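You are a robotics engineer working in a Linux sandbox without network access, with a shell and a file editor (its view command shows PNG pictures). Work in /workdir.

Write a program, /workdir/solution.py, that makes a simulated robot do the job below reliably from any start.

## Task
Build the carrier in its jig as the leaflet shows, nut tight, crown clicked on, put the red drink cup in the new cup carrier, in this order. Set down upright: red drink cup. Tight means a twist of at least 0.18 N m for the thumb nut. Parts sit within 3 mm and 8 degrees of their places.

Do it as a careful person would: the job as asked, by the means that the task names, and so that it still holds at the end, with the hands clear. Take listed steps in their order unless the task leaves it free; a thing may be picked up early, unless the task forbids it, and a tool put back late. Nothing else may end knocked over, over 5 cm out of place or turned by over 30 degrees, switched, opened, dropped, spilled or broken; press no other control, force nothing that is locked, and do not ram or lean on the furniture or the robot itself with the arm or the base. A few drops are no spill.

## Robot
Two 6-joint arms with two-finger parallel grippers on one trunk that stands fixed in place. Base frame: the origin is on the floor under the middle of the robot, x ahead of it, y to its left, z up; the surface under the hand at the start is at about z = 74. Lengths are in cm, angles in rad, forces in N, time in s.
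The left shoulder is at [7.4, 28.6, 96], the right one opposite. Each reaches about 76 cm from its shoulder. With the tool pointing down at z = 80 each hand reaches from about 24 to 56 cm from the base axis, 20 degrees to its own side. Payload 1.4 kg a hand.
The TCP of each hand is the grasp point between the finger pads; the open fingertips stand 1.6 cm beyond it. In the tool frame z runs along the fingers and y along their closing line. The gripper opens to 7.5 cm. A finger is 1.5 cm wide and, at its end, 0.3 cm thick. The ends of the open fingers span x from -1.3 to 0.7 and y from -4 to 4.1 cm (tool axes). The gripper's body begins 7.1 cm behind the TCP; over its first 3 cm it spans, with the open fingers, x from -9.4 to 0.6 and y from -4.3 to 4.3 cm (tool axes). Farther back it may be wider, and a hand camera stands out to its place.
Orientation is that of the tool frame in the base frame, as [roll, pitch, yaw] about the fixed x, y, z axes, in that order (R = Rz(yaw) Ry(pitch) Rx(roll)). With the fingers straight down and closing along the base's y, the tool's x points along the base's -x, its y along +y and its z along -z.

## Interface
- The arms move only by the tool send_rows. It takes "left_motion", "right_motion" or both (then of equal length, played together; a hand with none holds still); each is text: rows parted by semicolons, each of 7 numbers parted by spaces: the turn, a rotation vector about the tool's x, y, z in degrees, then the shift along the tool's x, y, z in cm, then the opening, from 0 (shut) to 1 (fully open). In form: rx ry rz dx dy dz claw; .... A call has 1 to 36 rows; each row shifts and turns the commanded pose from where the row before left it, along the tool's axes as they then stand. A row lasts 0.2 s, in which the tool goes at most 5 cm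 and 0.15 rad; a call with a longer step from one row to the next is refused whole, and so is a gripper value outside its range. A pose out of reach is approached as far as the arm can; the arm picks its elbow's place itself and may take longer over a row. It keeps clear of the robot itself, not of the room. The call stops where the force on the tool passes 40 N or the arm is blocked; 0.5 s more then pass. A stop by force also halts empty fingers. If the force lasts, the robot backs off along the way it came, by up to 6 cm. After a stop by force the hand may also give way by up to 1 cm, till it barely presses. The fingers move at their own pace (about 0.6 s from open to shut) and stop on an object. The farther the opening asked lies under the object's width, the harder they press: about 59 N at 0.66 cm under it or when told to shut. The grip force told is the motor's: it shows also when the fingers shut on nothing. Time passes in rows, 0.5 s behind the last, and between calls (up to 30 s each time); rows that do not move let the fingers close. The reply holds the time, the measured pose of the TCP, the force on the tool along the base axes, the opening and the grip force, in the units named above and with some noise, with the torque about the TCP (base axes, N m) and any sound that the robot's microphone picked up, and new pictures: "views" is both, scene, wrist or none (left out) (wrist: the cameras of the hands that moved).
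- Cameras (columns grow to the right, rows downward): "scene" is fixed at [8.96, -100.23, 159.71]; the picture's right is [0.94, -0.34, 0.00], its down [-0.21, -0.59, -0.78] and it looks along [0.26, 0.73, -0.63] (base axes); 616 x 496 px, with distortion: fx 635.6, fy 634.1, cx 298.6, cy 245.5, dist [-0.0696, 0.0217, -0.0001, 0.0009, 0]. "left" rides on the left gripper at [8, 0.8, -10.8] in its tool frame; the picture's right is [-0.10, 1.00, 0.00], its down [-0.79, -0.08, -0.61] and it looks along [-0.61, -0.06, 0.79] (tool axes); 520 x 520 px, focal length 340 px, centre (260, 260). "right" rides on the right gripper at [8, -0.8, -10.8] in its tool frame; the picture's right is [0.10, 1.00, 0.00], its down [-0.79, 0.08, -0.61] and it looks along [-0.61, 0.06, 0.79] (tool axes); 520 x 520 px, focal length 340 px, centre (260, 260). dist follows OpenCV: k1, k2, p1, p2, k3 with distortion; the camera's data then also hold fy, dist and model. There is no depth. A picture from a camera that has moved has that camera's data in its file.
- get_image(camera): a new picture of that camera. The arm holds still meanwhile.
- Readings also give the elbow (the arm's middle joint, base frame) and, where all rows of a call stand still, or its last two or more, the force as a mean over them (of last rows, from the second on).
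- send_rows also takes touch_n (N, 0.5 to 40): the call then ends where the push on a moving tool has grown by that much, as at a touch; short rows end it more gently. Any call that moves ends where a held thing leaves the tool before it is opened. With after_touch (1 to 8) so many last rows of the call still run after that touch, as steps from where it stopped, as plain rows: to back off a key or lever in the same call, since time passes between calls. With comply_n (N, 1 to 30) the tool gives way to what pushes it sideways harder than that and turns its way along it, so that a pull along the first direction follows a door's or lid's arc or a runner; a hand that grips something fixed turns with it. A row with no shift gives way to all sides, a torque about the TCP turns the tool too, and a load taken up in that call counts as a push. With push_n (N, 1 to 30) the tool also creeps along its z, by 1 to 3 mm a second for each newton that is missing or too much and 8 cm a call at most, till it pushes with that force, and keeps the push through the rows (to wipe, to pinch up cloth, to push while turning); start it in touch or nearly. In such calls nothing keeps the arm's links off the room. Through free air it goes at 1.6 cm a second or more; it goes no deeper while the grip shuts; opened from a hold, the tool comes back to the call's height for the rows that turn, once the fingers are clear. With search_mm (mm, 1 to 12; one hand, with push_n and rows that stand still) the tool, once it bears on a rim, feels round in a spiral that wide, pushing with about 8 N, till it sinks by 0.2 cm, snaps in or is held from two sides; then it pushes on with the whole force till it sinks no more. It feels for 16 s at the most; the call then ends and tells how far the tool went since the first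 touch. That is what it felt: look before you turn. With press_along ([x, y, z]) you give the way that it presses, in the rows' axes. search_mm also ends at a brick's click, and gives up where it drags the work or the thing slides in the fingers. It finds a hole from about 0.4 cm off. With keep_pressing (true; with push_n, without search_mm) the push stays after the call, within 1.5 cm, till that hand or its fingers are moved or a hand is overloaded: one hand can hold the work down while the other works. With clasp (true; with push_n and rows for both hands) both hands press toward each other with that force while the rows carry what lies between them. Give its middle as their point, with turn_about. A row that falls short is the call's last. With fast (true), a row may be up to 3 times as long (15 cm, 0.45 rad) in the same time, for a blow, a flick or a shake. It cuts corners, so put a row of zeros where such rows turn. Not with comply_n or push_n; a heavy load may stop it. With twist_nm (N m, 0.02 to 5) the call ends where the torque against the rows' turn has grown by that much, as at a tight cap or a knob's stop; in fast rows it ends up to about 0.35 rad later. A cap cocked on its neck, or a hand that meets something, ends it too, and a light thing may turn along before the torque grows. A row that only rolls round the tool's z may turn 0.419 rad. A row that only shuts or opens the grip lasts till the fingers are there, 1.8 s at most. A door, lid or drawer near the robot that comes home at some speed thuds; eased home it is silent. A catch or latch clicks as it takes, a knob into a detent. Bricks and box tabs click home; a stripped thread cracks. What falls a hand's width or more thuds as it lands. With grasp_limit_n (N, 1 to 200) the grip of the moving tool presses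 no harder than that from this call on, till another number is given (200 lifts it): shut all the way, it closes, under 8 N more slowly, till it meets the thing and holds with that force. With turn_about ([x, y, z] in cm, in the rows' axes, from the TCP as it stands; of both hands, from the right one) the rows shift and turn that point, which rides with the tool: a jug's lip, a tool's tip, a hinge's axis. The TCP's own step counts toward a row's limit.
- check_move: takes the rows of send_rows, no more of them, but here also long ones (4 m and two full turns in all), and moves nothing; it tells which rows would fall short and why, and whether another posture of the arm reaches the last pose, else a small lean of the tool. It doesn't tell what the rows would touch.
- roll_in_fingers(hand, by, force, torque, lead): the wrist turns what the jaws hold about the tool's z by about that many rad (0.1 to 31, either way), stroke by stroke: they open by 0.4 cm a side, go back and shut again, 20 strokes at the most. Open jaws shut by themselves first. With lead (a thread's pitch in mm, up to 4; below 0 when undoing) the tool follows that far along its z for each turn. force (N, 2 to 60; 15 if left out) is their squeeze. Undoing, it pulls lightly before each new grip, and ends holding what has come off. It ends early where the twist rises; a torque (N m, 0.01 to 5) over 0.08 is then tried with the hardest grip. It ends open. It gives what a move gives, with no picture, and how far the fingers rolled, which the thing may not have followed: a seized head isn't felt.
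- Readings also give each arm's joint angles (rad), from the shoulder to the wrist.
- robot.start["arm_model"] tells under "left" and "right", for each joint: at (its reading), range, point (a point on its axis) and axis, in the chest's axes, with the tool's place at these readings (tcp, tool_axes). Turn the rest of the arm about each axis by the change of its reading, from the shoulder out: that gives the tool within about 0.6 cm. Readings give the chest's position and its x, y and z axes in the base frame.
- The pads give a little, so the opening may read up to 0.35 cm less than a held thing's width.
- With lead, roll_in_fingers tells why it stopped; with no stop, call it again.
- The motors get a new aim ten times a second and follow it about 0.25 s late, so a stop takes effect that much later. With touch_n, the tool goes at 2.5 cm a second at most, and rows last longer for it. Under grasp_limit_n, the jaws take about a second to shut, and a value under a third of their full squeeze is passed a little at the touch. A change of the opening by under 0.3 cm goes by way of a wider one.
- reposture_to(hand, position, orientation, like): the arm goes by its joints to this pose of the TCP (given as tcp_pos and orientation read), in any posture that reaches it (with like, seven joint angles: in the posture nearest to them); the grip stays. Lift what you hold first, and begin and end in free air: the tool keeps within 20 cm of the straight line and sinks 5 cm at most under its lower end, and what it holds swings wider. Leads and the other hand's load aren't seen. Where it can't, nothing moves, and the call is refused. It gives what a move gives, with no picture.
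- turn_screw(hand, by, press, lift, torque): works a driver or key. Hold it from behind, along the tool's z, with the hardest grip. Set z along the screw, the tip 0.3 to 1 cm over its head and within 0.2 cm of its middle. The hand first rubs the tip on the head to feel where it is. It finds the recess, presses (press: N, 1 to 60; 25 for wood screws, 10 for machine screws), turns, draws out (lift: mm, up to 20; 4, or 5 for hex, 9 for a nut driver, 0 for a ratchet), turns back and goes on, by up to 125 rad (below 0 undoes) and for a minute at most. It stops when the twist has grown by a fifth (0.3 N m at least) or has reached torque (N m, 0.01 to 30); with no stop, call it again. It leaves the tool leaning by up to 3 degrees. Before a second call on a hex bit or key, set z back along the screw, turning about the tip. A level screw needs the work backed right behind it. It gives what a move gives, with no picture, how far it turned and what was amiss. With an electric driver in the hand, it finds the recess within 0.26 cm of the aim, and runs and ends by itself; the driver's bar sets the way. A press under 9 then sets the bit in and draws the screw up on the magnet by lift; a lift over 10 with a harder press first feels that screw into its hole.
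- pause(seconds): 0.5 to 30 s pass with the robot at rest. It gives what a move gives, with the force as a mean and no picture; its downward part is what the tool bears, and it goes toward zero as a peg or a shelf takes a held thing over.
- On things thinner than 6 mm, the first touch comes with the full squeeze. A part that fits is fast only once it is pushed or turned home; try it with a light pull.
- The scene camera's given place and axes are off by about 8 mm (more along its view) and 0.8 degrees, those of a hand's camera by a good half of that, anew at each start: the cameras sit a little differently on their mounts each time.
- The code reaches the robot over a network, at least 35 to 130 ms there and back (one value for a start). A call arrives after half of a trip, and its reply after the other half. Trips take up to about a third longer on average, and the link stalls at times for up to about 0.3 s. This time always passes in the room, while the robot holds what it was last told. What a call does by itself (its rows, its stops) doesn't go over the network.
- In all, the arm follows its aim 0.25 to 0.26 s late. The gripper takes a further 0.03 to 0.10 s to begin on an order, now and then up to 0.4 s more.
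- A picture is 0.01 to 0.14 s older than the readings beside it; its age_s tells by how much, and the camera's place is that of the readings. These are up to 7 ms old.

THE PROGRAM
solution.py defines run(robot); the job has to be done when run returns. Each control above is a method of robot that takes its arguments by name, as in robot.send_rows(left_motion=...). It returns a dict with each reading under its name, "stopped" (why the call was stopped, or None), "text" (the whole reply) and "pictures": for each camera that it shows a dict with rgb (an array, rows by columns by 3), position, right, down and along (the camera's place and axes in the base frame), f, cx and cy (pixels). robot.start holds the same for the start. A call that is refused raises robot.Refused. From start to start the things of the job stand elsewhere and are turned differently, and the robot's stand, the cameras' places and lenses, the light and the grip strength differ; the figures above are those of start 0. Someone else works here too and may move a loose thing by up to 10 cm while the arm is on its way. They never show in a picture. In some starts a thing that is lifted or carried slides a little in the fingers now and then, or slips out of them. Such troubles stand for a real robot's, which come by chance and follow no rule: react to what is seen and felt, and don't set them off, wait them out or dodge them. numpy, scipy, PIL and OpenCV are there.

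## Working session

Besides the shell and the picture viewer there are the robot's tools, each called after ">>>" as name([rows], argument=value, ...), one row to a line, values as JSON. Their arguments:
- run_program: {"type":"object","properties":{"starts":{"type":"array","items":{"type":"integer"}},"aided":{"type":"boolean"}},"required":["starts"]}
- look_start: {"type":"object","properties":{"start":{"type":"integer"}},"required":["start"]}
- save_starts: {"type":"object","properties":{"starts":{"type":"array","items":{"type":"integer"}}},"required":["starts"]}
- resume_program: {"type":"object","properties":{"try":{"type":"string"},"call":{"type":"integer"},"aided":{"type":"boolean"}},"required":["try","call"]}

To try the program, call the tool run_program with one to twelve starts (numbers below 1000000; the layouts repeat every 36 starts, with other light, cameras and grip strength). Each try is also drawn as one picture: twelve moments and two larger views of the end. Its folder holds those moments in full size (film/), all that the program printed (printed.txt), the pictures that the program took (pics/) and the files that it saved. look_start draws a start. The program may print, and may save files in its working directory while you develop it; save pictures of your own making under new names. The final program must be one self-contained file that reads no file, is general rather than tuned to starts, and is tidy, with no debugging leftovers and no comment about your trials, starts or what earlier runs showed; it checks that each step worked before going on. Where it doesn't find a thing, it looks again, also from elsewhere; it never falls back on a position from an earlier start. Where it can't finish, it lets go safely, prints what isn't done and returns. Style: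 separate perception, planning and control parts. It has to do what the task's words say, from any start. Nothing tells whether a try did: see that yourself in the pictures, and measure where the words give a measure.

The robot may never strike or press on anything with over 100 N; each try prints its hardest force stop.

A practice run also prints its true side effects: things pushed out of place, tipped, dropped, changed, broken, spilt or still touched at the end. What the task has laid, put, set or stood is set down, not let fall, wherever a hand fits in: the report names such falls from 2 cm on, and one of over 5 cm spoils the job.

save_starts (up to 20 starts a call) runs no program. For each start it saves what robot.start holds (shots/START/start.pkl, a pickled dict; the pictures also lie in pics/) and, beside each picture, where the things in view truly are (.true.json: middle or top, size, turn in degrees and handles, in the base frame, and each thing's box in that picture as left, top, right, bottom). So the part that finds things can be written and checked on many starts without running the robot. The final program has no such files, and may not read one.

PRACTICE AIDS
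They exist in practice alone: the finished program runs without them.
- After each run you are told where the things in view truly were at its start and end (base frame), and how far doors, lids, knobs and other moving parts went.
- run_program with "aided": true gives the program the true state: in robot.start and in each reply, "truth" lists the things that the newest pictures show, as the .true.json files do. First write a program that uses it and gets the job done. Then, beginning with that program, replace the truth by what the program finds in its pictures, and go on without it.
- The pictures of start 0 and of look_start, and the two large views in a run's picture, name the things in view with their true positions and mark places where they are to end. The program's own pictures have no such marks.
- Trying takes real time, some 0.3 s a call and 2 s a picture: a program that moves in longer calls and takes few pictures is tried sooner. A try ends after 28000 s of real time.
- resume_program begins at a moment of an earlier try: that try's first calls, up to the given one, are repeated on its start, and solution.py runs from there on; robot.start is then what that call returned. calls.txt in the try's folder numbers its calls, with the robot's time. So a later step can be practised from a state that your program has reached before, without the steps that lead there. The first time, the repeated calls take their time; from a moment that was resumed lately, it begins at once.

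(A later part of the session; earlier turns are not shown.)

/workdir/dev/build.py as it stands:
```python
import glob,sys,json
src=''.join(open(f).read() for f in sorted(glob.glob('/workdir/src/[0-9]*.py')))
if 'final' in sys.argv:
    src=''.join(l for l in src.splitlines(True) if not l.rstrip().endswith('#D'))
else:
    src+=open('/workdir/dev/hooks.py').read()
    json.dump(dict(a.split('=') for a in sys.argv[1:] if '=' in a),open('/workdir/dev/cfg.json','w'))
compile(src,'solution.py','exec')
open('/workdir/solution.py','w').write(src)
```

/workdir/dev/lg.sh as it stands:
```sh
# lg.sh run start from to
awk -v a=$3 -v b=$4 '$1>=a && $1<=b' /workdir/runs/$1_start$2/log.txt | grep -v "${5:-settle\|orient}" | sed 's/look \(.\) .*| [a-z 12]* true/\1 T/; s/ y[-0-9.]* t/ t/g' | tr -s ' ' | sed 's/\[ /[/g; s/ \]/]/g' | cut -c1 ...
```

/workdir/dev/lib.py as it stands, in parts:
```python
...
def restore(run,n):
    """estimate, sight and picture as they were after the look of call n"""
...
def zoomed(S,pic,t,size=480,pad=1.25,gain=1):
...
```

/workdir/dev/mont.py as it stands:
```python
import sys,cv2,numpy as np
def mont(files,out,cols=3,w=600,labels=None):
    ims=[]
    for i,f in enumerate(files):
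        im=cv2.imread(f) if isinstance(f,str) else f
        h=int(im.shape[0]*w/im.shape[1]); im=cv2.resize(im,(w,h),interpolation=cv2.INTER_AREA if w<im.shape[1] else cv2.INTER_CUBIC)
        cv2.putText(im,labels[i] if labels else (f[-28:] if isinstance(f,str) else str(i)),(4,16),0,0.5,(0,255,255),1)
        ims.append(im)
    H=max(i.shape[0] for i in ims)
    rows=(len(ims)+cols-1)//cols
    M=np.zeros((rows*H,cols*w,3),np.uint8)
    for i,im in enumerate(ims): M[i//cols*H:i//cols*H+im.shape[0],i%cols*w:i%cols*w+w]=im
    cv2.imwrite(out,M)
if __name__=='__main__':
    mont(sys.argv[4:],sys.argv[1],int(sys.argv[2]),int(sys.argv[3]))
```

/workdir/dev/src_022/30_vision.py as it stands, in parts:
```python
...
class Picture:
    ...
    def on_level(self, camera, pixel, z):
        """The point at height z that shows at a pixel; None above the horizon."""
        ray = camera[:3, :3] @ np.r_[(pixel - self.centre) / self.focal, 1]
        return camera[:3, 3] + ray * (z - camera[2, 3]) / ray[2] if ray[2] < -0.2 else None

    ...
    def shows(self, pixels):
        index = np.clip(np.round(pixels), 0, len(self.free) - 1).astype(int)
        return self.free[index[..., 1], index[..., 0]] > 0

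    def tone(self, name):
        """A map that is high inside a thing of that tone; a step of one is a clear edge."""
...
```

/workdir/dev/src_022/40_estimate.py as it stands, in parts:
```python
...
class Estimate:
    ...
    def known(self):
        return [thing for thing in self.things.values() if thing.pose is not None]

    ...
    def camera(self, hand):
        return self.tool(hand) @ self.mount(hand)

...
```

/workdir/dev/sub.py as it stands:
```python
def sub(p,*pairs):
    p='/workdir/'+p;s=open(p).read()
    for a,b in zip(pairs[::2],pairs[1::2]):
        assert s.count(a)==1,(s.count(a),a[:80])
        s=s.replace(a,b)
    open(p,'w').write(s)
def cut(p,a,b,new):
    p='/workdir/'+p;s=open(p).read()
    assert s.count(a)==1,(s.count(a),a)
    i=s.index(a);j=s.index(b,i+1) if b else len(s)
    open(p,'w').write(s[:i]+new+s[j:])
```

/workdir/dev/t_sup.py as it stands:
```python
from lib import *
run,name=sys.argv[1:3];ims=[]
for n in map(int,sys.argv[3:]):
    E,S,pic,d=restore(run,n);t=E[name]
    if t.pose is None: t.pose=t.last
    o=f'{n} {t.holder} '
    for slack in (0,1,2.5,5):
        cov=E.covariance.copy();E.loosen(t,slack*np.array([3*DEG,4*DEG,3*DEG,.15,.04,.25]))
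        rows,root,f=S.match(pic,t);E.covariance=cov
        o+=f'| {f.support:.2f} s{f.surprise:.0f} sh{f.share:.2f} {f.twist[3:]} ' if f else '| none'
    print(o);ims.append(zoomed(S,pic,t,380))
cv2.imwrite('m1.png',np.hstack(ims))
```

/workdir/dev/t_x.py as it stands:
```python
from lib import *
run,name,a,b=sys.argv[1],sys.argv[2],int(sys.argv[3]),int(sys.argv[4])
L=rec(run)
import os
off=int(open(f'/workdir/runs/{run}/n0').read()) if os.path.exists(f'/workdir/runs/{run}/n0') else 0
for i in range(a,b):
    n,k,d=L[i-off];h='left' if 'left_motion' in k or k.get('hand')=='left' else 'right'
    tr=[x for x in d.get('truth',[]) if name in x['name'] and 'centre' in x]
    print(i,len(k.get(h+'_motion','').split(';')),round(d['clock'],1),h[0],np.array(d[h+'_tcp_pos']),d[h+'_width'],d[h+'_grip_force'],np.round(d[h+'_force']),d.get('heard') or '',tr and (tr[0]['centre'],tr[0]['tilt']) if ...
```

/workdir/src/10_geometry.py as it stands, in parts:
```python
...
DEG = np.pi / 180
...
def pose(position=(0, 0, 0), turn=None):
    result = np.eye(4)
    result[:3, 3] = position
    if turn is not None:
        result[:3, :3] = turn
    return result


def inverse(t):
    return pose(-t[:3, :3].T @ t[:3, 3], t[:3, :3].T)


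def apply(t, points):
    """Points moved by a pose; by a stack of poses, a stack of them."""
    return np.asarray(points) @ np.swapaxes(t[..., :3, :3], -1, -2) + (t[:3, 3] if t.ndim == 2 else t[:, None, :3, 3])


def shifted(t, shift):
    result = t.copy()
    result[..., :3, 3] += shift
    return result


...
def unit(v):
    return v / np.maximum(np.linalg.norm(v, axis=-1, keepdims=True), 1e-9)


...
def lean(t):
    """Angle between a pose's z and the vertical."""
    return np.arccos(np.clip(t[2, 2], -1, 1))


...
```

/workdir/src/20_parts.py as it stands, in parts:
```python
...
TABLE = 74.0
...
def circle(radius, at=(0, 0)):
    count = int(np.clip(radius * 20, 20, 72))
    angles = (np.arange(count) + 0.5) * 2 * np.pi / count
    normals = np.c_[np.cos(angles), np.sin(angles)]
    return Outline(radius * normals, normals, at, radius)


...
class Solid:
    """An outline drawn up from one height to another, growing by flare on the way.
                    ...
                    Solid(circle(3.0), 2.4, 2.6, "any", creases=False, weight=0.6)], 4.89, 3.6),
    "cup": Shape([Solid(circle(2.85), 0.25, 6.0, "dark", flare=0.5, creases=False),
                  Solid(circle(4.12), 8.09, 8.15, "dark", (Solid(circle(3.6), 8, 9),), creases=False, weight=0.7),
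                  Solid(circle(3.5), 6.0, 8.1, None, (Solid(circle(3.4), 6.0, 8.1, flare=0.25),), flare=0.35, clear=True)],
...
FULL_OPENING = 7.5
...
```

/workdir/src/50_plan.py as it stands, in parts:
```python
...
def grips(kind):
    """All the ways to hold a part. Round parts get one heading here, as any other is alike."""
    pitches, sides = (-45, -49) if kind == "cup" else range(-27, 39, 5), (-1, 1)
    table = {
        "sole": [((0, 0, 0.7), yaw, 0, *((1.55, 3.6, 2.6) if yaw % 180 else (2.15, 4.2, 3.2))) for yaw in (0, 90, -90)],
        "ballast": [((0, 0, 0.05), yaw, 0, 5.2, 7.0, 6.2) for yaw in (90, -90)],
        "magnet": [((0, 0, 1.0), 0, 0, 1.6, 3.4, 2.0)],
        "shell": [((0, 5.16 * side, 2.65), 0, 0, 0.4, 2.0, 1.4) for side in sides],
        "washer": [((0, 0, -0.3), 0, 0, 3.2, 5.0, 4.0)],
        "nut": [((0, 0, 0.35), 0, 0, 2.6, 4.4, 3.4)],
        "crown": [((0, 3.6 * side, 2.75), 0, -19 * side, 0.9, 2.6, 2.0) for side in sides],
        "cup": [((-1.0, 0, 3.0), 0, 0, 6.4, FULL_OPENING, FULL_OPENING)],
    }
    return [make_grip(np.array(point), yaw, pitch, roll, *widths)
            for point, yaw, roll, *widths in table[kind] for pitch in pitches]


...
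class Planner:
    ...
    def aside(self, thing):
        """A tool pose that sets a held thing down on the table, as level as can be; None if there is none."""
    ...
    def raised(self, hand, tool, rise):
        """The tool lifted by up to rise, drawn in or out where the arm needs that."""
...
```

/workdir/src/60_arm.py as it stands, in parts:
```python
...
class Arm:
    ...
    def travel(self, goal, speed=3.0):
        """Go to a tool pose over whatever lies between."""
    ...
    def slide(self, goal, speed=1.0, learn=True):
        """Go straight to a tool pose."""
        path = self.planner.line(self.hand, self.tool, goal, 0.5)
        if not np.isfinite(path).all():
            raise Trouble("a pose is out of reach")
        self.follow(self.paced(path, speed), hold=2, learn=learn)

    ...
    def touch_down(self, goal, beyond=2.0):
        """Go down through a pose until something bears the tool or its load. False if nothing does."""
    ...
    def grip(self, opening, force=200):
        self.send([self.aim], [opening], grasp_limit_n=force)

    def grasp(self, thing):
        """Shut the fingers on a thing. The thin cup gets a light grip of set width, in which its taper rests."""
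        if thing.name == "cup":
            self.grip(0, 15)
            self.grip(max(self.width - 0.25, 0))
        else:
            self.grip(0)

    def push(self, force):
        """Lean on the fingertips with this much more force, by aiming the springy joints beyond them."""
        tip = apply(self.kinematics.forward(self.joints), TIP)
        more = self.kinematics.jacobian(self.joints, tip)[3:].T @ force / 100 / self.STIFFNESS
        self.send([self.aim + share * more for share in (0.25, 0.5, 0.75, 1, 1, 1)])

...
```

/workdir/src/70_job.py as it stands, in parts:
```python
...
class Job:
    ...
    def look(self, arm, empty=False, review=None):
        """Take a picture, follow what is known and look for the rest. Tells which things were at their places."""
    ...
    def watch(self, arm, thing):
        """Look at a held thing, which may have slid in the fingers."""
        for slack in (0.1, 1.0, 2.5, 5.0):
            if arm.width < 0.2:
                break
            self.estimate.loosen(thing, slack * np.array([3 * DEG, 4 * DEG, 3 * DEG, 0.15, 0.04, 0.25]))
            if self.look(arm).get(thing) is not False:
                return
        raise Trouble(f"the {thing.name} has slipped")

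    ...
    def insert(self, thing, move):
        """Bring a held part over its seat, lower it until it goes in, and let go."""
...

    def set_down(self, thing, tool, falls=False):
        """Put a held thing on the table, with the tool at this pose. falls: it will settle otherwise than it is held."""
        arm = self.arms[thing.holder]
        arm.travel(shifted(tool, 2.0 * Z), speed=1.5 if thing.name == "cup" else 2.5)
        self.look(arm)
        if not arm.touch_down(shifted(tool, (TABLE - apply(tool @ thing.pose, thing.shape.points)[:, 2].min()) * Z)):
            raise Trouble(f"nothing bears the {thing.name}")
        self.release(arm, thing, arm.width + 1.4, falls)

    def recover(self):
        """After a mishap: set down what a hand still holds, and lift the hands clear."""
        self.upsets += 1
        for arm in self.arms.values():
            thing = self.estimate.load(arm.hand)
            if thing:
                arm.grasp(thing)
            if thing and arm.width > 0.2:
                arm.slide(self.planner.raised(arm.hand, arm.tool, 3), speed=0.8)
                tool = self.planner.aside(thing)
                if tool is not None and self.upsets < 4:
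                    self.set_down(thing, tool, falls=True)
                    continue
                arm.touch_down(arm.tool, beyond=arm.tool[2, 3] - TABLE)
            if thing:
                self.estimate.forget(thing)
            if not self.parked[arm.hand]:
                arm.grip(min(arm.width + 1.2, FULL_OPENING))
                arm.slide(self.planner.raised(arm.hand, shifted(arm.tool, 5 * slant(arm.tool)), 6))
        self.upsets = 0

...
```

```bash
cd /workdir/dev && bash lg.sh 025 33 667 712; python3 t_sup.py 025_start33 cup 674 680 683 685 2>&1 | tail
```

```text
 667 ===== cup clock 1104 real 1314
 667 seated? cup [199.17 -369.14 -68.22] 0.15 0.0
 667 seated? cup [199.17 -369.14 -68.22] 0.15 0.0
 667 relay right [40.1 -18. 74.] 16.54 None
 670 r T [-6.4 -41.2 4.1] t0 est [-6.72 -41.32 4.12] t0.1
 672 r T [-6.4 -41.2 4.1] t0 est [-6.7 -41.33 4.12] t0.1
 674 r T [-6.4 -41.2 4.1] t0 est [-6.68 -41.33 4.12] t0.1
 678 creep [-0.81 1.63 -0.27]
 680 r T [-6.4 -41.2 4.1] t0 est [-6.68 -41.33 4.11] t0.1
 680 before grip [0. -0.97 0.38] [-0.7 -1. 2.]
 682 gripped 6.4 [-0.5 -1.8 2.4]
 683 r T [-6.4 -41.2 4.1] t0 est [-6.7 -41.21 4.1] t6.0
 685 r T [-6.7 -41.1 5.5] t1 est [-6.98 -41.03 5.68] t7.3
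 686 TROUBLE stopped in row 9 (right hand): the held thing left the tool; the commanded pose is now the measur
 692 r T [-10.4 -38.5 4.2] t2 est [-10.69 -38.57 6.44] t2.2
 698 r T [-10.3 -38.1 4.1] t0 est [-10.68 -38.21 4.09] t0.3
 698 seated? cup [148.63 -368.61 -68.65] 0.36 0.0
 698 seated? cup [148.63 -368.61 -68.65] 0.36 0.0
 698 relay right [40.09 -18. 74.] 16.37 None
 700 r T [-10.3 -38.1 4.1] t0 est [-10.69 -38.2 4.09] t0.2
 702 r T [-10.3 -38.1 4.1] t0 est [-10.64 -38.19 4.1] t0.2
 704 r T [-10.3 -38.1 4.1] t0 est [-10.61 -38.18 4.1] t0.2
 708 creep [0.48 -0.48 0.17]
 710 r T [-10.3 -38.1 4.1] t0 est [-10.61 -38.18 4.1] t0.2
 711 r T [-10.3 -38.1 4.1] t0 est [-10.49 -38.09 4.11] t1.1
 711 before grip [1.88 -2.83 -0.16] [0.2 -0.7 1.6]
674 None | 0.90 s1 sh1.00 [ 0.   -0.02  0.05] | 0.90 s0 sh1.00 [ 0.   -0.02  0.06] | 0.90 s0 sh1.00 [-0.   -0.02  0.06] | 0.90 s0 sh1.00 [ 0.   -0.03  0.07] 
680 None | 0.98 s1 sh0.77 [ 0.    0.   -0.02] | 0.98 s0 sh0.77 [-0.    0.   -0.02] | 0.98 s0 sh0.77 [-0.    0.01 -0.02] | 0.98 s0 sh0.77 [-0.    0.01 -0.02] 
683 right | 0.68 s2 sh0.76 [-0.04  0.03  0.02] | 0.66 s2 sh0.75 [-0.07  0.07  0.03] | 0.66 s1 sh0.74 [-0.12  0.05  0.04] | 0.64 s1 sh0.74 [-0.16  0.1   0.06] 
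685 right | 0.66 s1 sh0.75 [-0.01  0.01  0.02] | 0.75 s14 sh0.72 [-0.11  0.5  -0.11] | 0.65 s0 sh0.75 [-0.04  0.04  0.03] | 0.65 s0 sh0.76 [-0.01  0.01  0.01] 
```

View /workdir/dev/m1.png

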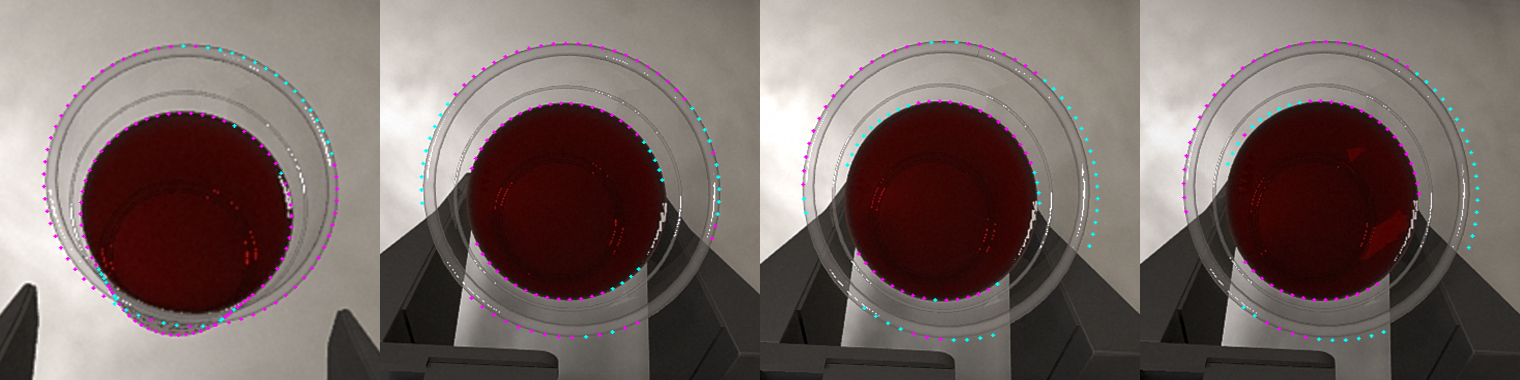

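```bash
cd /workdir/dev && cat t_cup3.py; cat > /tmp/e1.py <<'EOF'
import sys; sys.path.insert(0,'/workdir/dev')
from sub import *
cut('src/60_arm.py','    def grasp(self, thing):','    def push(','''    def grasp(self, thing):
        """Shut the fingers on a thing; lightly on the cup, whose thin wall would dent."""
        self.grip(0, 12 if thing.name == "cup" else 200)

''')
sub('src/50_plan.py','((-1.0, 0, 3.0), 0, 0, 6.4, FULL_OPENING','((-1.0, 0, 3.0), 0, 0, 6.5, FULL_OPENING')
sub('src/20_parts.py','''Solid(circle(2.85), 0.25, 6.0, "dark", flare=0.5, creases=False),
                  Solid(circle(4.12), 8.09, 8.15, "dark",''','''Solid(circle(2.85), 0.25, 6.0, "drink", flare=0.47, creases=False),
                  Solid(circle(4.13), 8.09, 8.15, "any",''')
sub('src/70_job.py','''        for slack in (0.1, 1.0, 2.5, 5.0):
            if arm.width < 0.2:
                break
''','''        for slack, sunk in ((0.1, 0), (1.0, 0), (2.5, 0), (5.0, 0), *[(2.5, 1.0)] * int(thing.shape.height / 2)):
            if arm.width < 0.2:
                break
            thing.pose = shifted(thing.pose, -sunk * arm.tool[2, :3])
''',
'''    def set_down(self, thing, tool, falls=False):
        """Put a held thing on the table, with the tool at this pose. falls: it will settle otherwise than it is held."""
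        arm = self.arms[thing.holder]
        arm.travel(shifted(tool, 2.0 * Z), speed=1.5 if thing.name == "cup" else 2.5)
        self.look(arm)
        if not arm.touch_down(shifted(tool, (TABLE - apply(tool @ thing.pose, thing.shape.points)[:, 2].min()) * Z)):
''','''    def set_down(self, thing, tool, falls=False, doubt=0.0):
        """Put a held thing on the table, with the tool at this pose.

        falls: it will settle otherwise than it is held. doubt: how much lower it may hang than is known."""
        arm = self.arms[thing.holder]
        arm.travel(shifted(tool, (2.0 + doubt) * Z), speed=1.5 if thing.name == "cup" else 2.5)
        with contextlib.suppress(Trouble):
            self.watch(arm, thing)
        foot = apply(tool @ thing.pose, thing.shape.points)[:, 2].min()
        if not arm.touch_down(shifted(tool, (TABLE + doubt - foot) * Z), beyond=2.0 + 2.5 * doubt):
''',
'''                arm.slide(self.planner.raised(arm.hand, arm.tool, 3), speed=0.8)
                tool = self.planner.aside(thing)
                if tool is not None and self.upsets < 4:
                    self.set_down(thing, tool, falls=True)
''','''                arm.slide(self.planner.raised(arm.hand, arm.tool, 3), speed=0.8)
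                with contextlib.suppress(Trouble):
                    self.watch(arm, thing)
                tool = self.planner.aside(thing)
                if tool is not None and self.upsets < 4:
                    self.set_down(thing, tool, falls=True, doubt=0.3 * thing.shape.height)
''')
EOF
python3 /tmp/e1.py; python3 t_sup.py 025_start33 cup 670 672 674 680 683 685 692 2>&1 | tail
```

```text
from lib import *
import copy
for run in sorted(glob.glob('/workdir/runs/0[12][0-9]_*')):
    run=run.split('/')[-1]
    if run[:3] not in('017','021','022'): continue
    ns=looks(run)[:14]
    if run=='022_start26': ns+=[775,777,781,783]
    out=''
    for n in ns:
        try: E,S,pic,d=restore(run,n)
        except Exception as e: continue
        tr=[x for x in d.get('truth',[]) if 'cup' in x['name']]
        t=E['cup'];t.pose=None;t.last=None
        vis=False
        if tr:
            c=np.array(tr[0]['centre']);P=pose(c-[0,0,4.1]);cam=E.camera(pic.hand)
            vis=S.edges(pic,t,P).share>0.6 and np.linalg.norm(c-cam[:3,3])<55
        f=S.candidates(pic,t,S.spots(pic,t))
        if f: out+=f" {n}:{f[0][0]:.2f}"+(f"/{np.linalg.norm(f[0][1][:2,3]-c[:2]):.1f}" if tr else '/FALSE')
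        elif vis: out+=f" {n}:MISS"
    print(run,out)
670 None | 0.74 s2 sh1.00 [-0.01  0.02  0.08] | 0.78 s3 sh1.00 [-0.02  0.08  0.12] | 0.79 s1 sh1.00 [-0.02  0.11  0.11] | 0.79 s3 sh1.00 [-0.01  0.35  0.14] 
672 None | 0.74 s2 sh1.00 [-0.    0.03  0.03] | 0.74 s2 sh1.00 [-0.01  0.08  0.03] | 0.75 s1 sh1.00 [-0.02  0.13  0.03] | 0.74 s1 sh1.00 [0.   0.17 0.03] 
674 None | 0.68 s2 sh1.00 [-0.    0.03 -0.01] | 0.70 s2 sh1.00 [-0.01  0.08 -0.01] | 0.71 s1 sh1.00 [-0.01  0.11 -0.03] | 0.72 s0 sh1.00 [-0.01  0.13 -0.04] 
680 None | 0.88 s2 sh0.78 [-0.01  0.02 -0.07] | 0.76 s1 sh0.78 [-0.08  0.03 -0.07] | 0.61 s0 sh0.78 [-0.23  0.01 -0.02] | 0.61 s0 sh0.78 [-0.23  0.02 -0.02] 
683 right | 0.65 s1 sh0.74 [-0.03  0.01  0.03] | 0.63 s1 sh0.74 [-0.04  0.02  0.03] | 0.78 s21 sh0.70 [-0.45  0.59  0.11] | 0.77 s6 sh0.69 [-0.47  0.59  0.12] 
685 right | 0.69 s1 sh0.75 [-0.01  0.    0.03] | 0.71 s1 sh0.73 [-0.03  0.1   0.01] | 0.79 s12 sh0.68 [-0.31  0.65  0.07] | 0.78 s4 sh0.69 [-0.34  0.63  0.1 ] 
692 right | 0.11 s9 sh0.76 [ 0.01  0.01 -0.04] | 0.17 s9 sh0.81 [-0.   -0.32  0.46] | 0.34 s20 sh0.85 [ 0.4  -0.72  0.95] | 0.16 s5 sh0.87 [ 0.33 -0.65  0.95] 
```

```bash
cd /workdir/dev && sed -i 's/Solid(circle(2.85), 0.25, 6.0, "drink", flare=0.47/Solid(circle(2.85), 0.25, 6.0, "dark", flare=0.47/; s/Solid(circle(4.13), 8.09, 8.15, "any",/Solid(circle(4.13), 8.09, 8.15, "dark",/' ../src/20_parts.py && python3 t_sup.py 025_start33 cup 670 672 674 680 683 685 692 2>&1 | tail; cd .. && python3 dev/build.py ck=/workdir/runs/022_start33/ck_0667_cup.pkl; ls dev/SAVE
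```

```text
670 None | 0.92 s1 sh1.00 [-0.   -0.    0.07] | 0.92 s0 sh1.00 [-0.01  0.    0.07] | 0.92 s0 sh1.00 [-0.01 -0.    0.07] | 0.92 s0 sh1.00 [-0.01 -0.    0.07] 
672 None | 0.90 s1 sh1.00 [0.   0.   0.03] | 0.88 s0 sh1.00 [0.   0.01 0.02] | 0.90 s0 sh1.00 [0.   0.01 0.02] | 0.90 s0 sh1.00 [-0.    0.01  0.02] 
674 None | 0.92 s1 sh1.00 [ 0.    0.01 -0.01] | 0.89 s0 sh1.00 [ 0.    0.02 -0.02] | 0.89 s0 sh1.00 [ 0.    0.02 -0.02] | 0.90 s0 sh1.00 [ 0.    0.02 -0.02] 
680 None | 0.94 s3 sh0.78 [-0.02  0.03 -0.06] | 0.90 s1 sh0.78 [-0.09  0.05 -0.05] | 0.79 s3 sh0.78 [-0.18  0.18  0.03] | 0.79 s1 sh0.78 [-0.18  0.2   0.03] 
683 right | 0.66 s2 sh0.74 [-0.04  0.02  0.06] | 0.68 s2 sh0.73 [-0.07  0.07  0.08] | 0.68 s1 sh0.73 [-0.12  0.1   0.09] | 0.69 s0 sh0.73 [-0.13  0.09  0.09] 
685 right | 0.67 s1 sh0.74 [-0.01  0.    0.04] | 0.67 s0 sh0.74 [-0.01  0.02  0.06] | 0.67 s0 sh0.74 [-0.03  0.04  0.06] | 0.68 s0 sh0.74 [-0.04  0.04  0.07] 
692 right | 0.25 s31 sh0.69 [ 0.02 -0.02  0.01] | 0.42 s8 sh0.79 [-0.04  0.45  0.1 ] | 0.34 s1 sh0.79 [-0.01 -0.06  0.5 ] | 0.33 s1 sh0.80 [-0.12 -0.09  0.55] 
dev/SAVE
```

>>> resume_program(try="022_start33", call=667, aided=true)

```text
start 33: the program ran to its end; ended at 2650 s after 1011 calls; force stops 0; side effects: cc cup broken; spilled 107 ml or g; cc cup was dropped, not set down; something was spilt; picture: runs/028_start33/film.png
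truly, at the start (base frame, cm): carrier jig middle [54.5, 15.0, 74.8], turned -90.0 degrees; carrier sole middle [63.1, 49.6, 77.7], turned -90.0 degrees; ballast weight middle [50.8, 49.1, 75.7], turned -90.0 degrees; sensor magnet middle [38.4, 16.9, 75.0], turned 135.0 degrees; sensor magnet middle [43.2, 16.2, 75.0], turned 12.0 degrees; carrier shell middle [63.6, 35.9, 77.2], turned -90.0 degrees; washer middle [44.1, 1.1, 76.2], turned -90.0 degrees; thumb nut middle [44.7, -13.7, 74.8], turned -8.0 degrees; carrier crown middle [58.8, -6.7, 77.0], turned 90.0 degrees; red drink cup middle [48.1, -26.2, 78.1], turned 81.0 degrees; new cup carrier top [58.8, -6.7, 77.8], turned 90.0 degrees; crown parts board middle [51.0, -2.5, 75.0], turned -90.0 degrees; sole parts board middle [58.3, 42.6, 74.6], turned -90.0 degrees
truly, at the end (base frame, cm): carrier jig middle [54.5, 15.0, 74.8], turned -90.0 degrees; carrier sole middle [55.2, 15.0, 77.7], turned -91.0 degrees; carrier shell middle [54.3, 15.1, 77.6], turned -89.0 degrees; carrier crown middle [54.3, 15.1, 80.0], turned 46.0 degrees; new cup carrier top [54.3, 15.1, 80.8], turned 46.0 degrees; sole parts board middle [58.3, 42.6, 74.6], turned -90.0 degrees
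EXC Trouble('the cup is nowhere to be seen')
```

```bash
cd /workdir/dev && bash lg.sh 028 33 667 730; python3 t_x.py 028_start33 drink 679 712
```

```text
 667 ===== cup clock 1104 real 1
 667 seated? cup [199.17 -369.14 -68.22] 0.15 0.0
 667 seated? cup [199.17 -369.14 -68.22] 0.15 0.0
 667 relay right [40.1 -18. 74.] 16.54 None
 670 r T [-6.4 -41.2 4.1] t0 est [-6.73 -41.32 4.12] t0.1
 672 r T [-6.4 -41.2 4.1] t0 est [-6.72 -41.32 4.12] t0.1
 674 r T [-6.4 -41.2 4.1] t0 est [-6.73 -41.32 4.12] t0.1
 678 creep [0.22 0.26 0.47]
 680 r T [-6.4 -41.2 4.1] t0 est [-6.7 -41.32 4.11] t0.1
 680 before grip [0.99 -2.1 0.01] [-0.7 -1. 2.1]
 681 gripped 6.51 [0.1 -1.3 1.6]
 682 r T [-6.4 -41.2 4.1] t0 est [-6.65 -41.3 4.06] t4.3
 684 r T [-6.6 -41.1 5.5] t1 est [-6.82 -41.17 5.55] t5.3
 686 r T [-14.2 -33. 5.5] t5 est [-14.68 -32.66 5.18] t3.2
 695 r T [-14. -32.3 4.1] t0 est [-14.36 -32.27 4.1] t0.1
 695 seated? cup [83.48 -343.32 -68.72] 0.16 0.0
 695 seated? cup [83.48 -343.32 -68.72] 0.16 0.0
 695 seated? cup [83.48 -343.32 -68.72] 0.16 0.0
 695 move cup left 8.79 45.0
 698 l T [-14. -32.3 4.1] t0 est [-14.36 -32.27 4.11] t0.1
 700 l T [-14. -32.3 4.1] t0 est [-14.36 -32.27 4.11] t0.1
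 702 l T [-14. -32.3 4.1] t0 est [-14.37 -32.27 4.11] t0.1
 706 creep [2.62 -1.52 2.85]
 711 creep [1.26 -1.82 2.92]
 716 creep [-0.73 -0.44 0.54]
 719 l T [-14. -32.3 4.1] t0 est [-14.37 -32.26 4.11] t0.1
 719 before grip [3.02 0.77 -1.78] [-5.3 5. 6.4]
 720 gripped 6.47 [-6.3 6.3 6.6]
 721 l T [-13.6 -32.6 4.1] t0 est [-13.94 -32.43 4.19] t4.7
 723 l T [-13.9 -32. 4.2] t3 est [-14.11 -32.05 4.42] t4.2
 725 l T [-0.7 -0.3 15.4] t3 est [-0.85 -0.51 15.31] t1.1
 726 l T [-0.7 -0.3 15.4] t3 est [-0.95 -0.4 14.91] t2.9
 728 l T [-0.8 0.4 12.3] t7 est [-1.02 0.33 11.93] t2.0
 728 ===== over cup clock 1213 real 107
679 22 1129.1 r [ 48.27 -26.46  77.84] 7.5 0.1 [ 0. -1.  2.]  
680 1 1129.9 r [ 48.27 -26.45  77.83] 7.5 0.0 [-1. -1.  2.]  ([48.1, -26.2, 78.1], 0)
681 1 1131.5 r [ 48.24 -26.41  77.66] 6.51 10.6 [ 0. -1.  2.]  
682 1 1132.3 r [ 48.24 -26.4   77.66] 6.51 10.2 [ 0. -2.  2.]  ([48.1, -26.2, 78.1], 0)
683 7 1134.4 r [ 48.05 -26.33  79.19] 6.51 9.5 [ 3. -2. -4.]  
684 1 1135.1 r [ 48.05 -26.32  79.19] 6.51 9.4 [ 4. -2. -3.]  ([47.9, -26.1, 79.5], 1)
685 17 1139.3 r [ 40.44 -18.08  79.16] 6.51 10.0 [-1. -0. -1.]  
686 1 1140.0 r [ 40.44 -18.08  79.15] 6.49 9.8 [ 0. -0.  0.]  ([40.3, -18.0, 79.5], 5)
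687 5 1141.8 r [ 40.5  -18.04  78.09] 6.49 10.0 [-0. -0.  0.]  
688 3 1142.9 r [ 40.46 -17.85  78.01] 6.49 9.6 [-4.  0.  3.]  
689 3 1144.1 r [ 40.47 -17.82  78.  ] 6.49 10.4 [-2. -0.  2.]  
690 3 1145.2 r [ 40.48 -17.74  77.96] 6.49 9.8 [-2. -0.  2.]  
691 3 1146.4 r [ 40.55 -17.74  77.87] 6.49 9.3 [-0. -1.  4.]  
692 1 1147.3 r [ 40.51 -17.75  77.37] 7.48 0.1 [-2.  0.  2.]  
693 18 1151.5 r [ 42.08 -22.96  85.03] 7.48 0.1 [-0. -1. -2.]  
694 7 1153.5 r [ 41.98 -22.97  86.94] 7.48 0.0 [-1.  1. -2.]  
695 1 1154.2 r [ 41.99 -22.98  86.95] 7.48 0.1 [ 1.  0. -2.]  ([40.5, -17.3, 78.1], 0)
696 13 1157.8 r [ 24.56 -43.55 100.07] 7.48 0.1 [ 2. -1.  1.]  
697 33 1165.0 l [ 42.53 -13.12  89.03] 7.5 0.1 [-4.  3.  0.]  
698 1 1165.7 l [ 42.56 -13.14  89.04] 7.5 0.1 [-3.  3.  1.]  ([40.5, -17.3, 78.1], 0)
699 6 1167.6 l [ 42.28 -13.09  86.23] 7.5 0.1 [1. 1. 1.]  
700 1 1168.4 l [ 42.27 -13.09  86.22] 7.5 0.1 [-0. -1.  1.]  ([40.5, -17.3, 78.1], 0)
701 5 1170.1 l [ 42.32 -13.17  84.43] 7.5 0.0 [ 1. -0.  3.]  
702 1 1170.8 l [ 42.3  -13.18  84.42] 7.5 0.0 [1. 0. 2.]  ([40.5, -17.3, 78.1], 0)
703 3 1172.1 l [ 42.27 -13.18  84.3 ] 7.5 0.1 [0. 1. 1.]  
704 3 1173.3 l [ 42.27 -13.21  84.01] 7.5 0.1 [-0.  1.  2.]  
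705 3 1174.5 l [ 42.11 -13.14  83.84] 7.5 0.1 [-5.  3.  2.]  
706 3 1175.6 l [ 42.52 -13.39  83.95] 7.5 0.1 [-1.  0.  1.]  
707 3 1176.8 l [ 42.05 -13.    83.85] 7.5 0.0 [ 3. -1. -2.]  
708 3 1177.9 l [ 41.96 -13.01  83.68] 7.5 0.1 [ 5. -2. -1.]  
709 3 1179.1 l [ 42.18 -13.21  83.66] 7.5 0.1 [ 5. -2. -1.]  
710 3 1180.2 l [ 42.17 -13.21  83.71] 7.5 0.0 [ 2. -1. -2.]  
711 3 1181.4 l [ 42.41 -13.37  84.22] 7.5 0.0 [ 0. -1. -1.]  
```

View /workdir/runs/028_start33/film.png

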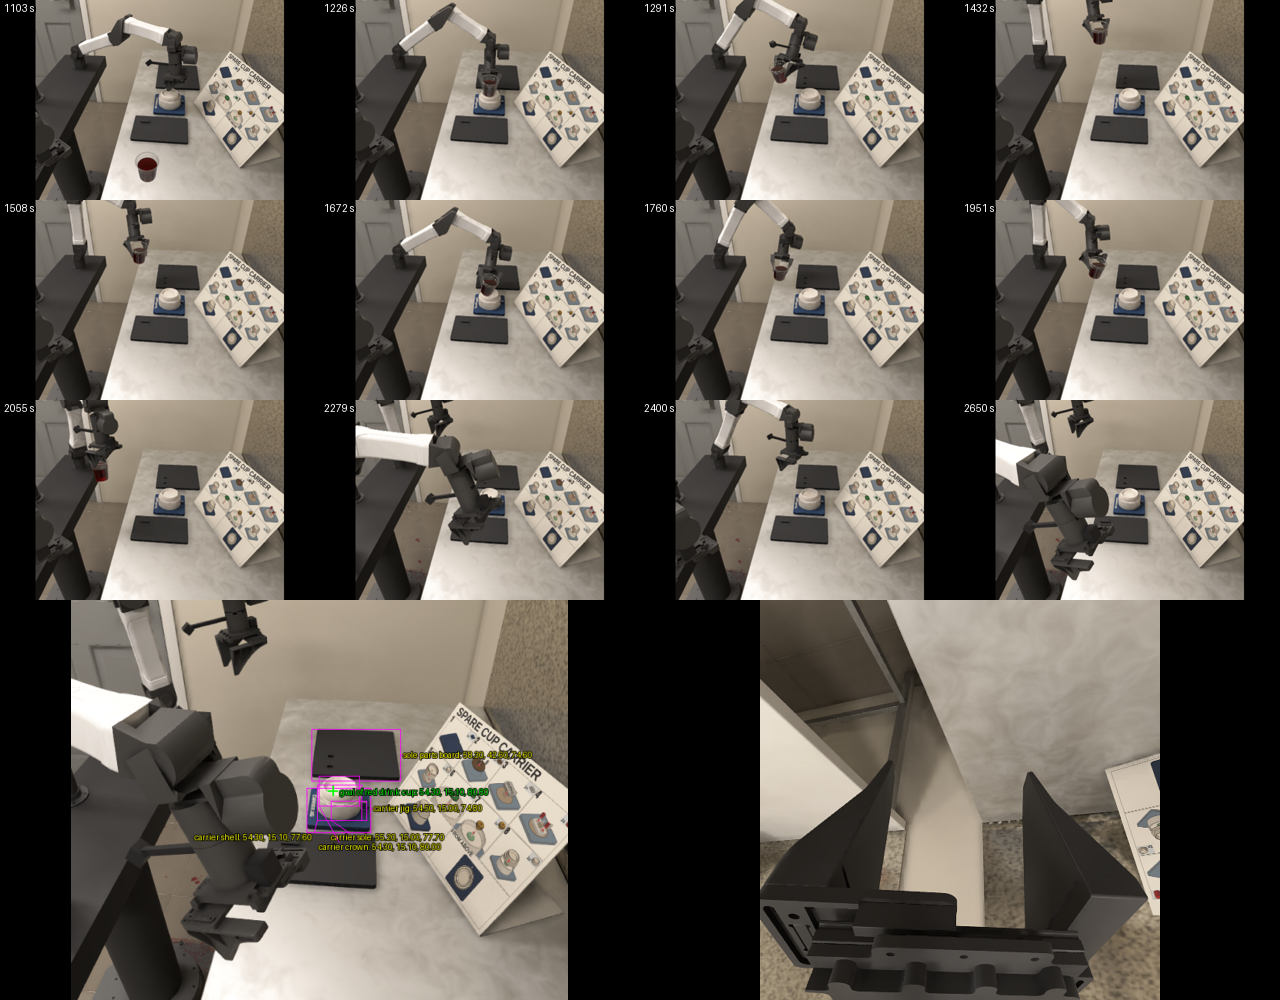

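```bash
cd /workdir/dev && bash lg.sh 028 33 728 900 | cut -c1-120 | head -120
```

```text
 728 l T [-0.8 0.4 12.3] t7 est [-1.02 0.33 11.93] t2.0
 728 ===== over cup clock 1213 real 107
 732 creep [-5.43 -0.54 -4.42]
 737 creep [-0.26 0.37 0.11]
 737 hover [-0.26 0.37 12.61] [-3.2 0. -0.5]
 739 l T [-0.4 0.1 11.2] t5 est [-0.54 0.07 10.82] t1.0
 740 l T [-0.4 0.1 11.2] t5 est [-0.52 0.05 10.82] t1.0
 741 l T [-0.4 0.1 11.2] t5 est [-0.53 0.05 10.82] t1.0
 742 l T [-0.4 0.1 11.2] t5 est [-0.54 0.04 10.78] t1.1
 743 l T [-0.4 0.1 11.2] t5 est [-0.53 -0.58 10.44] t11.7
 743 pressed [-4.63 -15.09 -4.06] [0.2 0.4 1.1]
 745 l T [-0.2 0.5 11.4] t11 est [-0.35 -0.03 10.55] t1.3
 746 l T [-0.2 0.5 11.4] t11 est [-0.34 -0.01 10.52] t1.2
 747 l T [-0.2 0.5 11.4] t12 est [-0.32 0.01 10.51] t1.1
 748 l T [-0.2 0.5 11.4] t12 est [-0.3 0.04 10.54] t1.0
 749 l T [-0.2 0.5 11.4] t12 est [-0.32 0.07 9.52] t1.0
 750 l T [-0.2 0.5 11.4] t12 est [-0.31 0.1 8.5] t0.9
 751 l T [-0.2 0.6 11.5] t12 est [-0.3 0.11 7.52] t0.7
 752 l T [-0.2 0.6 11.5] t12 est [-0.29 0.14 6.57] t0.6
 752 TROUBLE the cup has slipped
 755 l T [-0.7 0.7 13.8] t13 est [-0.94 0.36 8.91] t1.3
 756 l T [-0.7 0.7 13.9] t13 est [-0.89 0.35 8.94] t1.2
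 757 l T [-0.7 0.7 13.9] t13 est [-0.88 0.35 9.01] t1.1
 758 l T [-0.7 0.7 13.9] t13 est [-0.87 0.35 9.03] t1.1
 759 l T [-0.7 0.7 14.] t13 est [-0.82 0.34 8.07] t1.0
 760 l T [-0.6 0.7 14.] t13 est [-0.81 0.34 7.11] t1.0
 761 l T [-0.6 0.7 14.1] t13 est [-0.81 0.34 6.12] t1.0
 762 l T [-0.6 0.7 14.1] t13 est [-0.76 0.33 5.16] t0.9
 764 l T [-14. 1.6 17.] t15 est [-14.22 1.45 8.16] t0.8
 765 l T [-14.1 1.6 17.] t15 est [-14.21 1.45 8.13] t0.8
 766 l T [-14.1 1.6 17.1] t15 est [-14.22 1.43 8.15] t0.8
 767 l T [-14.1 1.6 17.1] t15 est [-14.25 1.44 8.13] t0.8
 768 l T [-14.1 1.6 17.1] t15 est [-14.24 1.43 7.12] t0.8
 769 l T [-14.1 1.6 17.1] t15 est [-14.25 1.43 6.12] t0.8
 770 l T [-14.1 1.6 17.1] t15 est [-14.25 1.42 5.12] t0.8
 771 l T [-14.1 1.6 17.1] t15 est [-14.25 1.43 4.13] t0.8
 805 TROUBLE nothing bears the cup
 808 l T [-14.3 1.7 13.4] t15 est [-14.72 1.46 0.53] t0.1
 809 l T [-14.3 1.7 13.4] t15 est [-14.65 1.46 0.56] t0.0
 810 l T [-14.3 1.7 13.5] t15 est [-14.64 1.46 0.55] t0.0
 811 l T [-14.3 1.7 13.5] t15 est [-14.65 1.47 0.58] t0.0
 812 l T [-14.3 1.7 13.5] t15 est [-14.57 1.46 -0.4] t0.1
 813 l T [-14.2 1.7 13.5] t15 est [-14.55 1.46 -1.4] t0.1
 814 l T [-14.2 1.7 13.5] t15 est [-14.52 1.47 -2.36] t0.2
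 815 l T [-14.2 1.7 13.6] t15 est [-14.5 1.47 -3.36] t0.2
 817 l T [-14.8 1.5 25.3] t15 est [-14.99 1.17 8.31] t0.3
 818 l T [-14.8 1.5 25.3] t15 est [-15.05 1.21 8.38] t0.3
 819 l T [-14.8 1.5 25.3] t15 est [-15.06 1.22 8.4] t0.3
 820 l T [-14.8 1.5 25.4] t15 est [-15.06 1.23 8.41] t0.3
 821 l T [-14.8 1.5 25.4] t15 est [-15.06 1.24 7.42] t0.3
 822 l T [-14.8 1.5 25.4] t15 est [-15.08 1.27 6.42] t0.4
 823 l T [-14.8 1.5 25.4] t15 est [-15.08 1.27 5.46] t0.4
 824 l T [-14.8 1.5 25.4] t15 est [-15.08 1.27 4.45] t0.4
 858 TROUBLE nothing bears the cup
 861 l T [-14.4 1.6 22.] t15 est [-14.62 1.28 1.06] t0.2
 862 l T [-14.4 1.6 22.] t15 est [-14.6 1.28 1.07] t0.2
 863 l T [-14.4 1.6 22.] t15 est [-14.58 1.27 1.15] t0.2
 864 l T [-14.4 1.6 22.] t15 est [-14.56 1.27 1.15] t0.2
 865 l T [-14.4 1.6 22.1] t15 est [-14.53 1.26 0.16] t0.2
 866 l T [-14.4 1.6 22.1] t15 est [-14.5 1.25 -0.82] t0.2
 867 l T [-14.4 1.6 22.1] t15 est [-14.45 1.25 -1.8] t0.3
 868 l T [-14.4 1.6 22.1] t15 est [-14.43 1.24 -2.77] t0.3
 870 l T [-15.6 9.4 33.5] t15 est [-15.57 9.11 8.49] t0.8
 871 l T [-15.6 9.4 33.5] t15 est [-15.6 9.13 8.5] t0.8
 872 l T [-15.6 9.4 33.5] t15 est [-15.61 9.14 8.51] t0.8
 873 l T [-15.6 9.4 33.5] t15 est [-15.61 9.15 8.51] t0.8
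 874 l T [-15.6 9.4 33.5] t15 est [-15.6 9.17 7.52] t0.8
 875 l T [-15.6 9.4 33.5] t15 est [-15.61 9.18 6.52] t0.8
 876 l T [-15.6 9.4 33.5] t15 est [-15.62 9.2 5.51] t0.9
 877 l T [-15.6 9.4 33.5] t15 est [-15.62 9.21 4.54] t0.8
```

```bash
cd /workdir/dev && cat > t_z.py <<'EOF'
from lib import *
run,name=sys.argv[1:3];ims=[]
for n in map(int,sys.argv[3:]):
    E,S,pic,d=restore(run,n);t=E[name]
    if t.pose is None: t.pose=t.last
    im=zoomed(S,pic,t,400,1.2,1.4);cv2.putText(im,str(n),(4,16),0,.6,(0,255,255),2);ims.append(im)
while len(ims)%4: ims.append(ims[0]*0)
cv2.imwrite('m1.png',np.vstack([np.hstack(ims[i:i+4]) for i in range(0,len(ims),4)]))
EOF
python3 t_z.py 028_start33 cup 682 686 721 725 728 739 745 755
```

```text
(no output)
```

View /workdir/dev/m1.png

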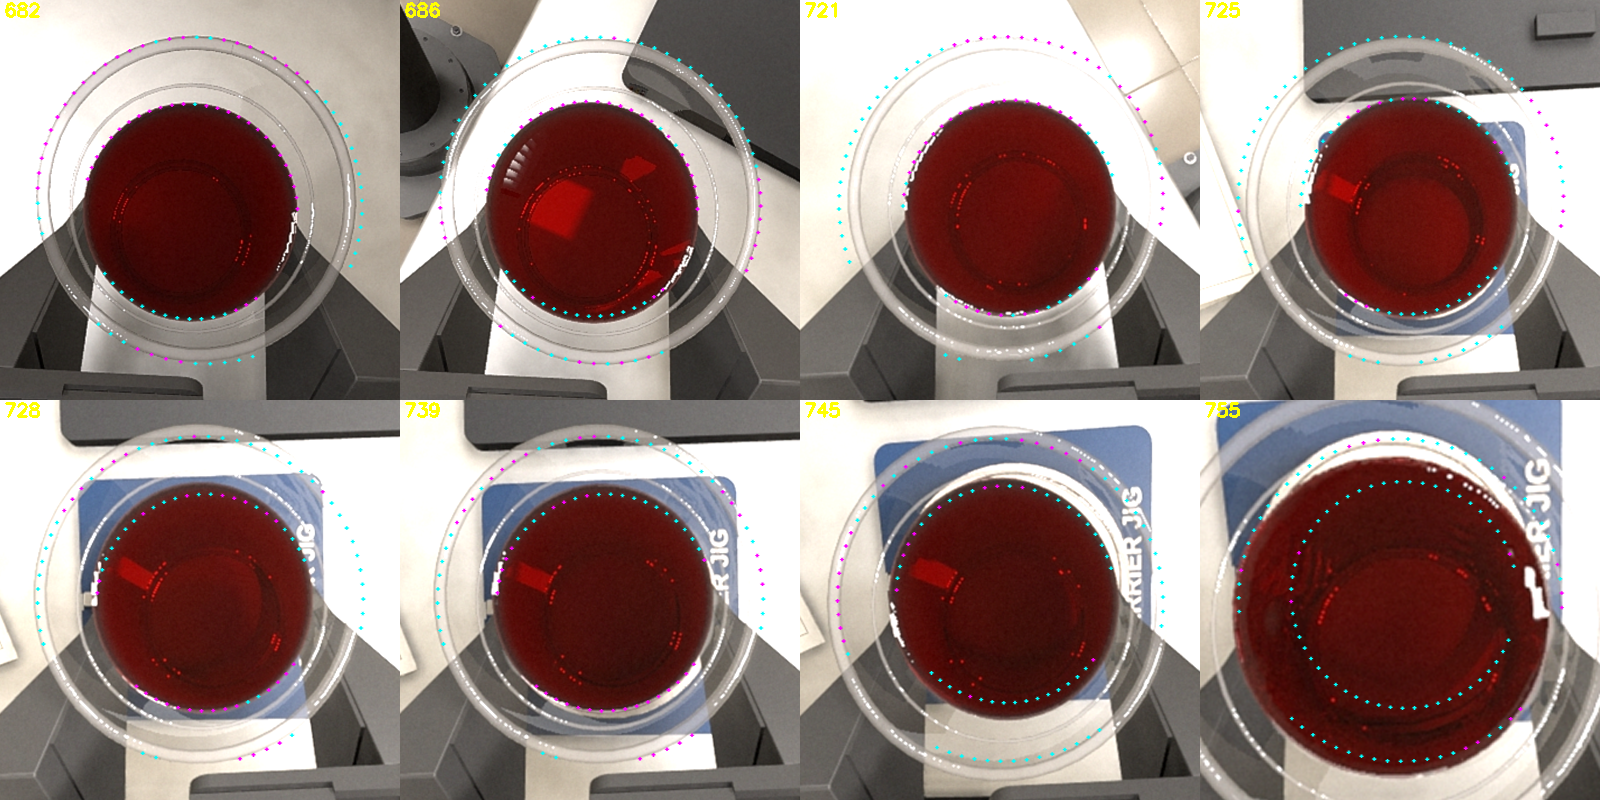

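```bash
cd /workdir/dev && cat > t_oval.py <<'EOF'
from lib import *
# free circle/ellipse fit of the drink's edge in the held pictures, in the plane of the drink as the tool predicts it
for run,ns in (('028_start33',[682,684,686,721,723,725,728,739,745,755,764,808,817]),('025_start33',[683,685,692])):
  ref=None
  for n in ns:
    E,S,pic,d=restore(run,n);t=E['cup'];h=pic.hand
    if n in(682,721,683):
        E0=restore(run,{682:680,721:719,683:680}[n])[0];held=inverse(E.tool(h))@E0['cup'].pose
    P=E.tool(h)@held;cam=E.camera(h)
    m=(pic.tone('drink')>.5).astype(np.uint8);c=max(cv2.findContours(m,cv2.RETR_EXTERNAL,cv2.CHAIN_APPROX_NONE)[0],key=len)[:,0].astype(float)
    c=c[pic.shows(c)]
    pts=np.array([pic.on_level(cam,u,apply(P,6*Z)[2]) for u in c])-apply(P,6*Z)
    y=unit(E.tool(h)[:3,1]*[1,1,0]);x=np.cross(y,Z);q=np.c_[pts@x,pts@y];a=np.arctan2(q[:,1],q[:,0]);r=np.hypot(*q.T)
    A=np.c_[a*0+1,np.cos(a),np.sin(a),np.cos(2*a),np.sin(2*a)];k=np.linalg.lstsq(A,r,rcond=None)[0]
    tr=[x for x in d['truth'] if 'drink' in x['name']][0]
    print(run[:3],n,d[h+'_width'],d[h+'_grip_force'],np.round(k,3),'res',round(np.std(r-A@k),3),'tilt if rigid',round(lean(P)/DEG,1),'true',tr['tilt'])
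EOF
python3 t_oval.py
```

```text
028 682 6.51 10.2 [ 3.25  0.04  0.12  0.05 -0.01] res 0.01 tilt if rigid 0.1 true 0
028 684 6.51 9.4 [ 3.24  0.05  0.13  0.05 -0.01] res 0.011 tilt if rigid 0.9 true 1
028 686 6.49 9.8 [ 3.24  0.03  0.1   0.06 -0.01] res 0.022 tilt if rigid 4.4 true 5
028 721 6.43 11.5 [ 3.19  0.04 -0.5   0.05  0.  ] res 0.031 tilt if rigid 0.1 true 0
028 723 6.43 11.5 [ 3.18  0.04 -0.51  0.06  0.  ] res 0.032 tilt if rigid 2.8 true 3
028 725 6.4 10.7 [ 3.21  0.08 -0.52  0.06  0.  ] res 0.036 tilt if rigid 5.0 true 3
028 728 6.4 10.4 [ 3.2   0.07 -0.54  0.07 -0.  ] res 0.027 tilt if rigid 8.4 true 7
028 739 6.4 10.3 [ 3.18  0.06 -0.53  0.06 -0.  ] res 0.029 tilt if rigid 6.7 true 5
028 745 6.4 10.7 [ 3.25  0.13 -0.59  0.06 -0.02] res 0.018 tilt if rigid 16.8 true 11
028 755 6.4 10.6 [ 3.28  0.11 -0.59  0.02  0.01] res 0.043 tilt if rigid 18.0 true 13
028 764 6.4 10.8 [ 3.31 -0.04 -0.58  0.05 -0.04] res 0.026 tilt if rigid 18.7 true 15
028 808 6.4 10.1 [ 3.26  0.01 -0.62  0.07  0.01] res 0.1 tilt if rigid 18.0 true 15
028 817 6.4 9.7 [ 3.3   0.   -0.58  0.06  0.02] res 0.079 tilt if rigid 18.0 true 15
025 683 6.4 17.8 [ 3.23 -0.06  0.1   0.08 -0.01] res 0.009 tilt if rigid 0.1 true 0
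025 685 6.4 17.9 [ 3.23 -0.06  0.1   0.08 -0.01] res 0.01 tilt if rigid 1.2 true 1
025 692 6.47 19.2 [ 2.57  0.2  -0.15  0.16 -0.04] res 0.031 tilt if rigid 4.7 true 2
```

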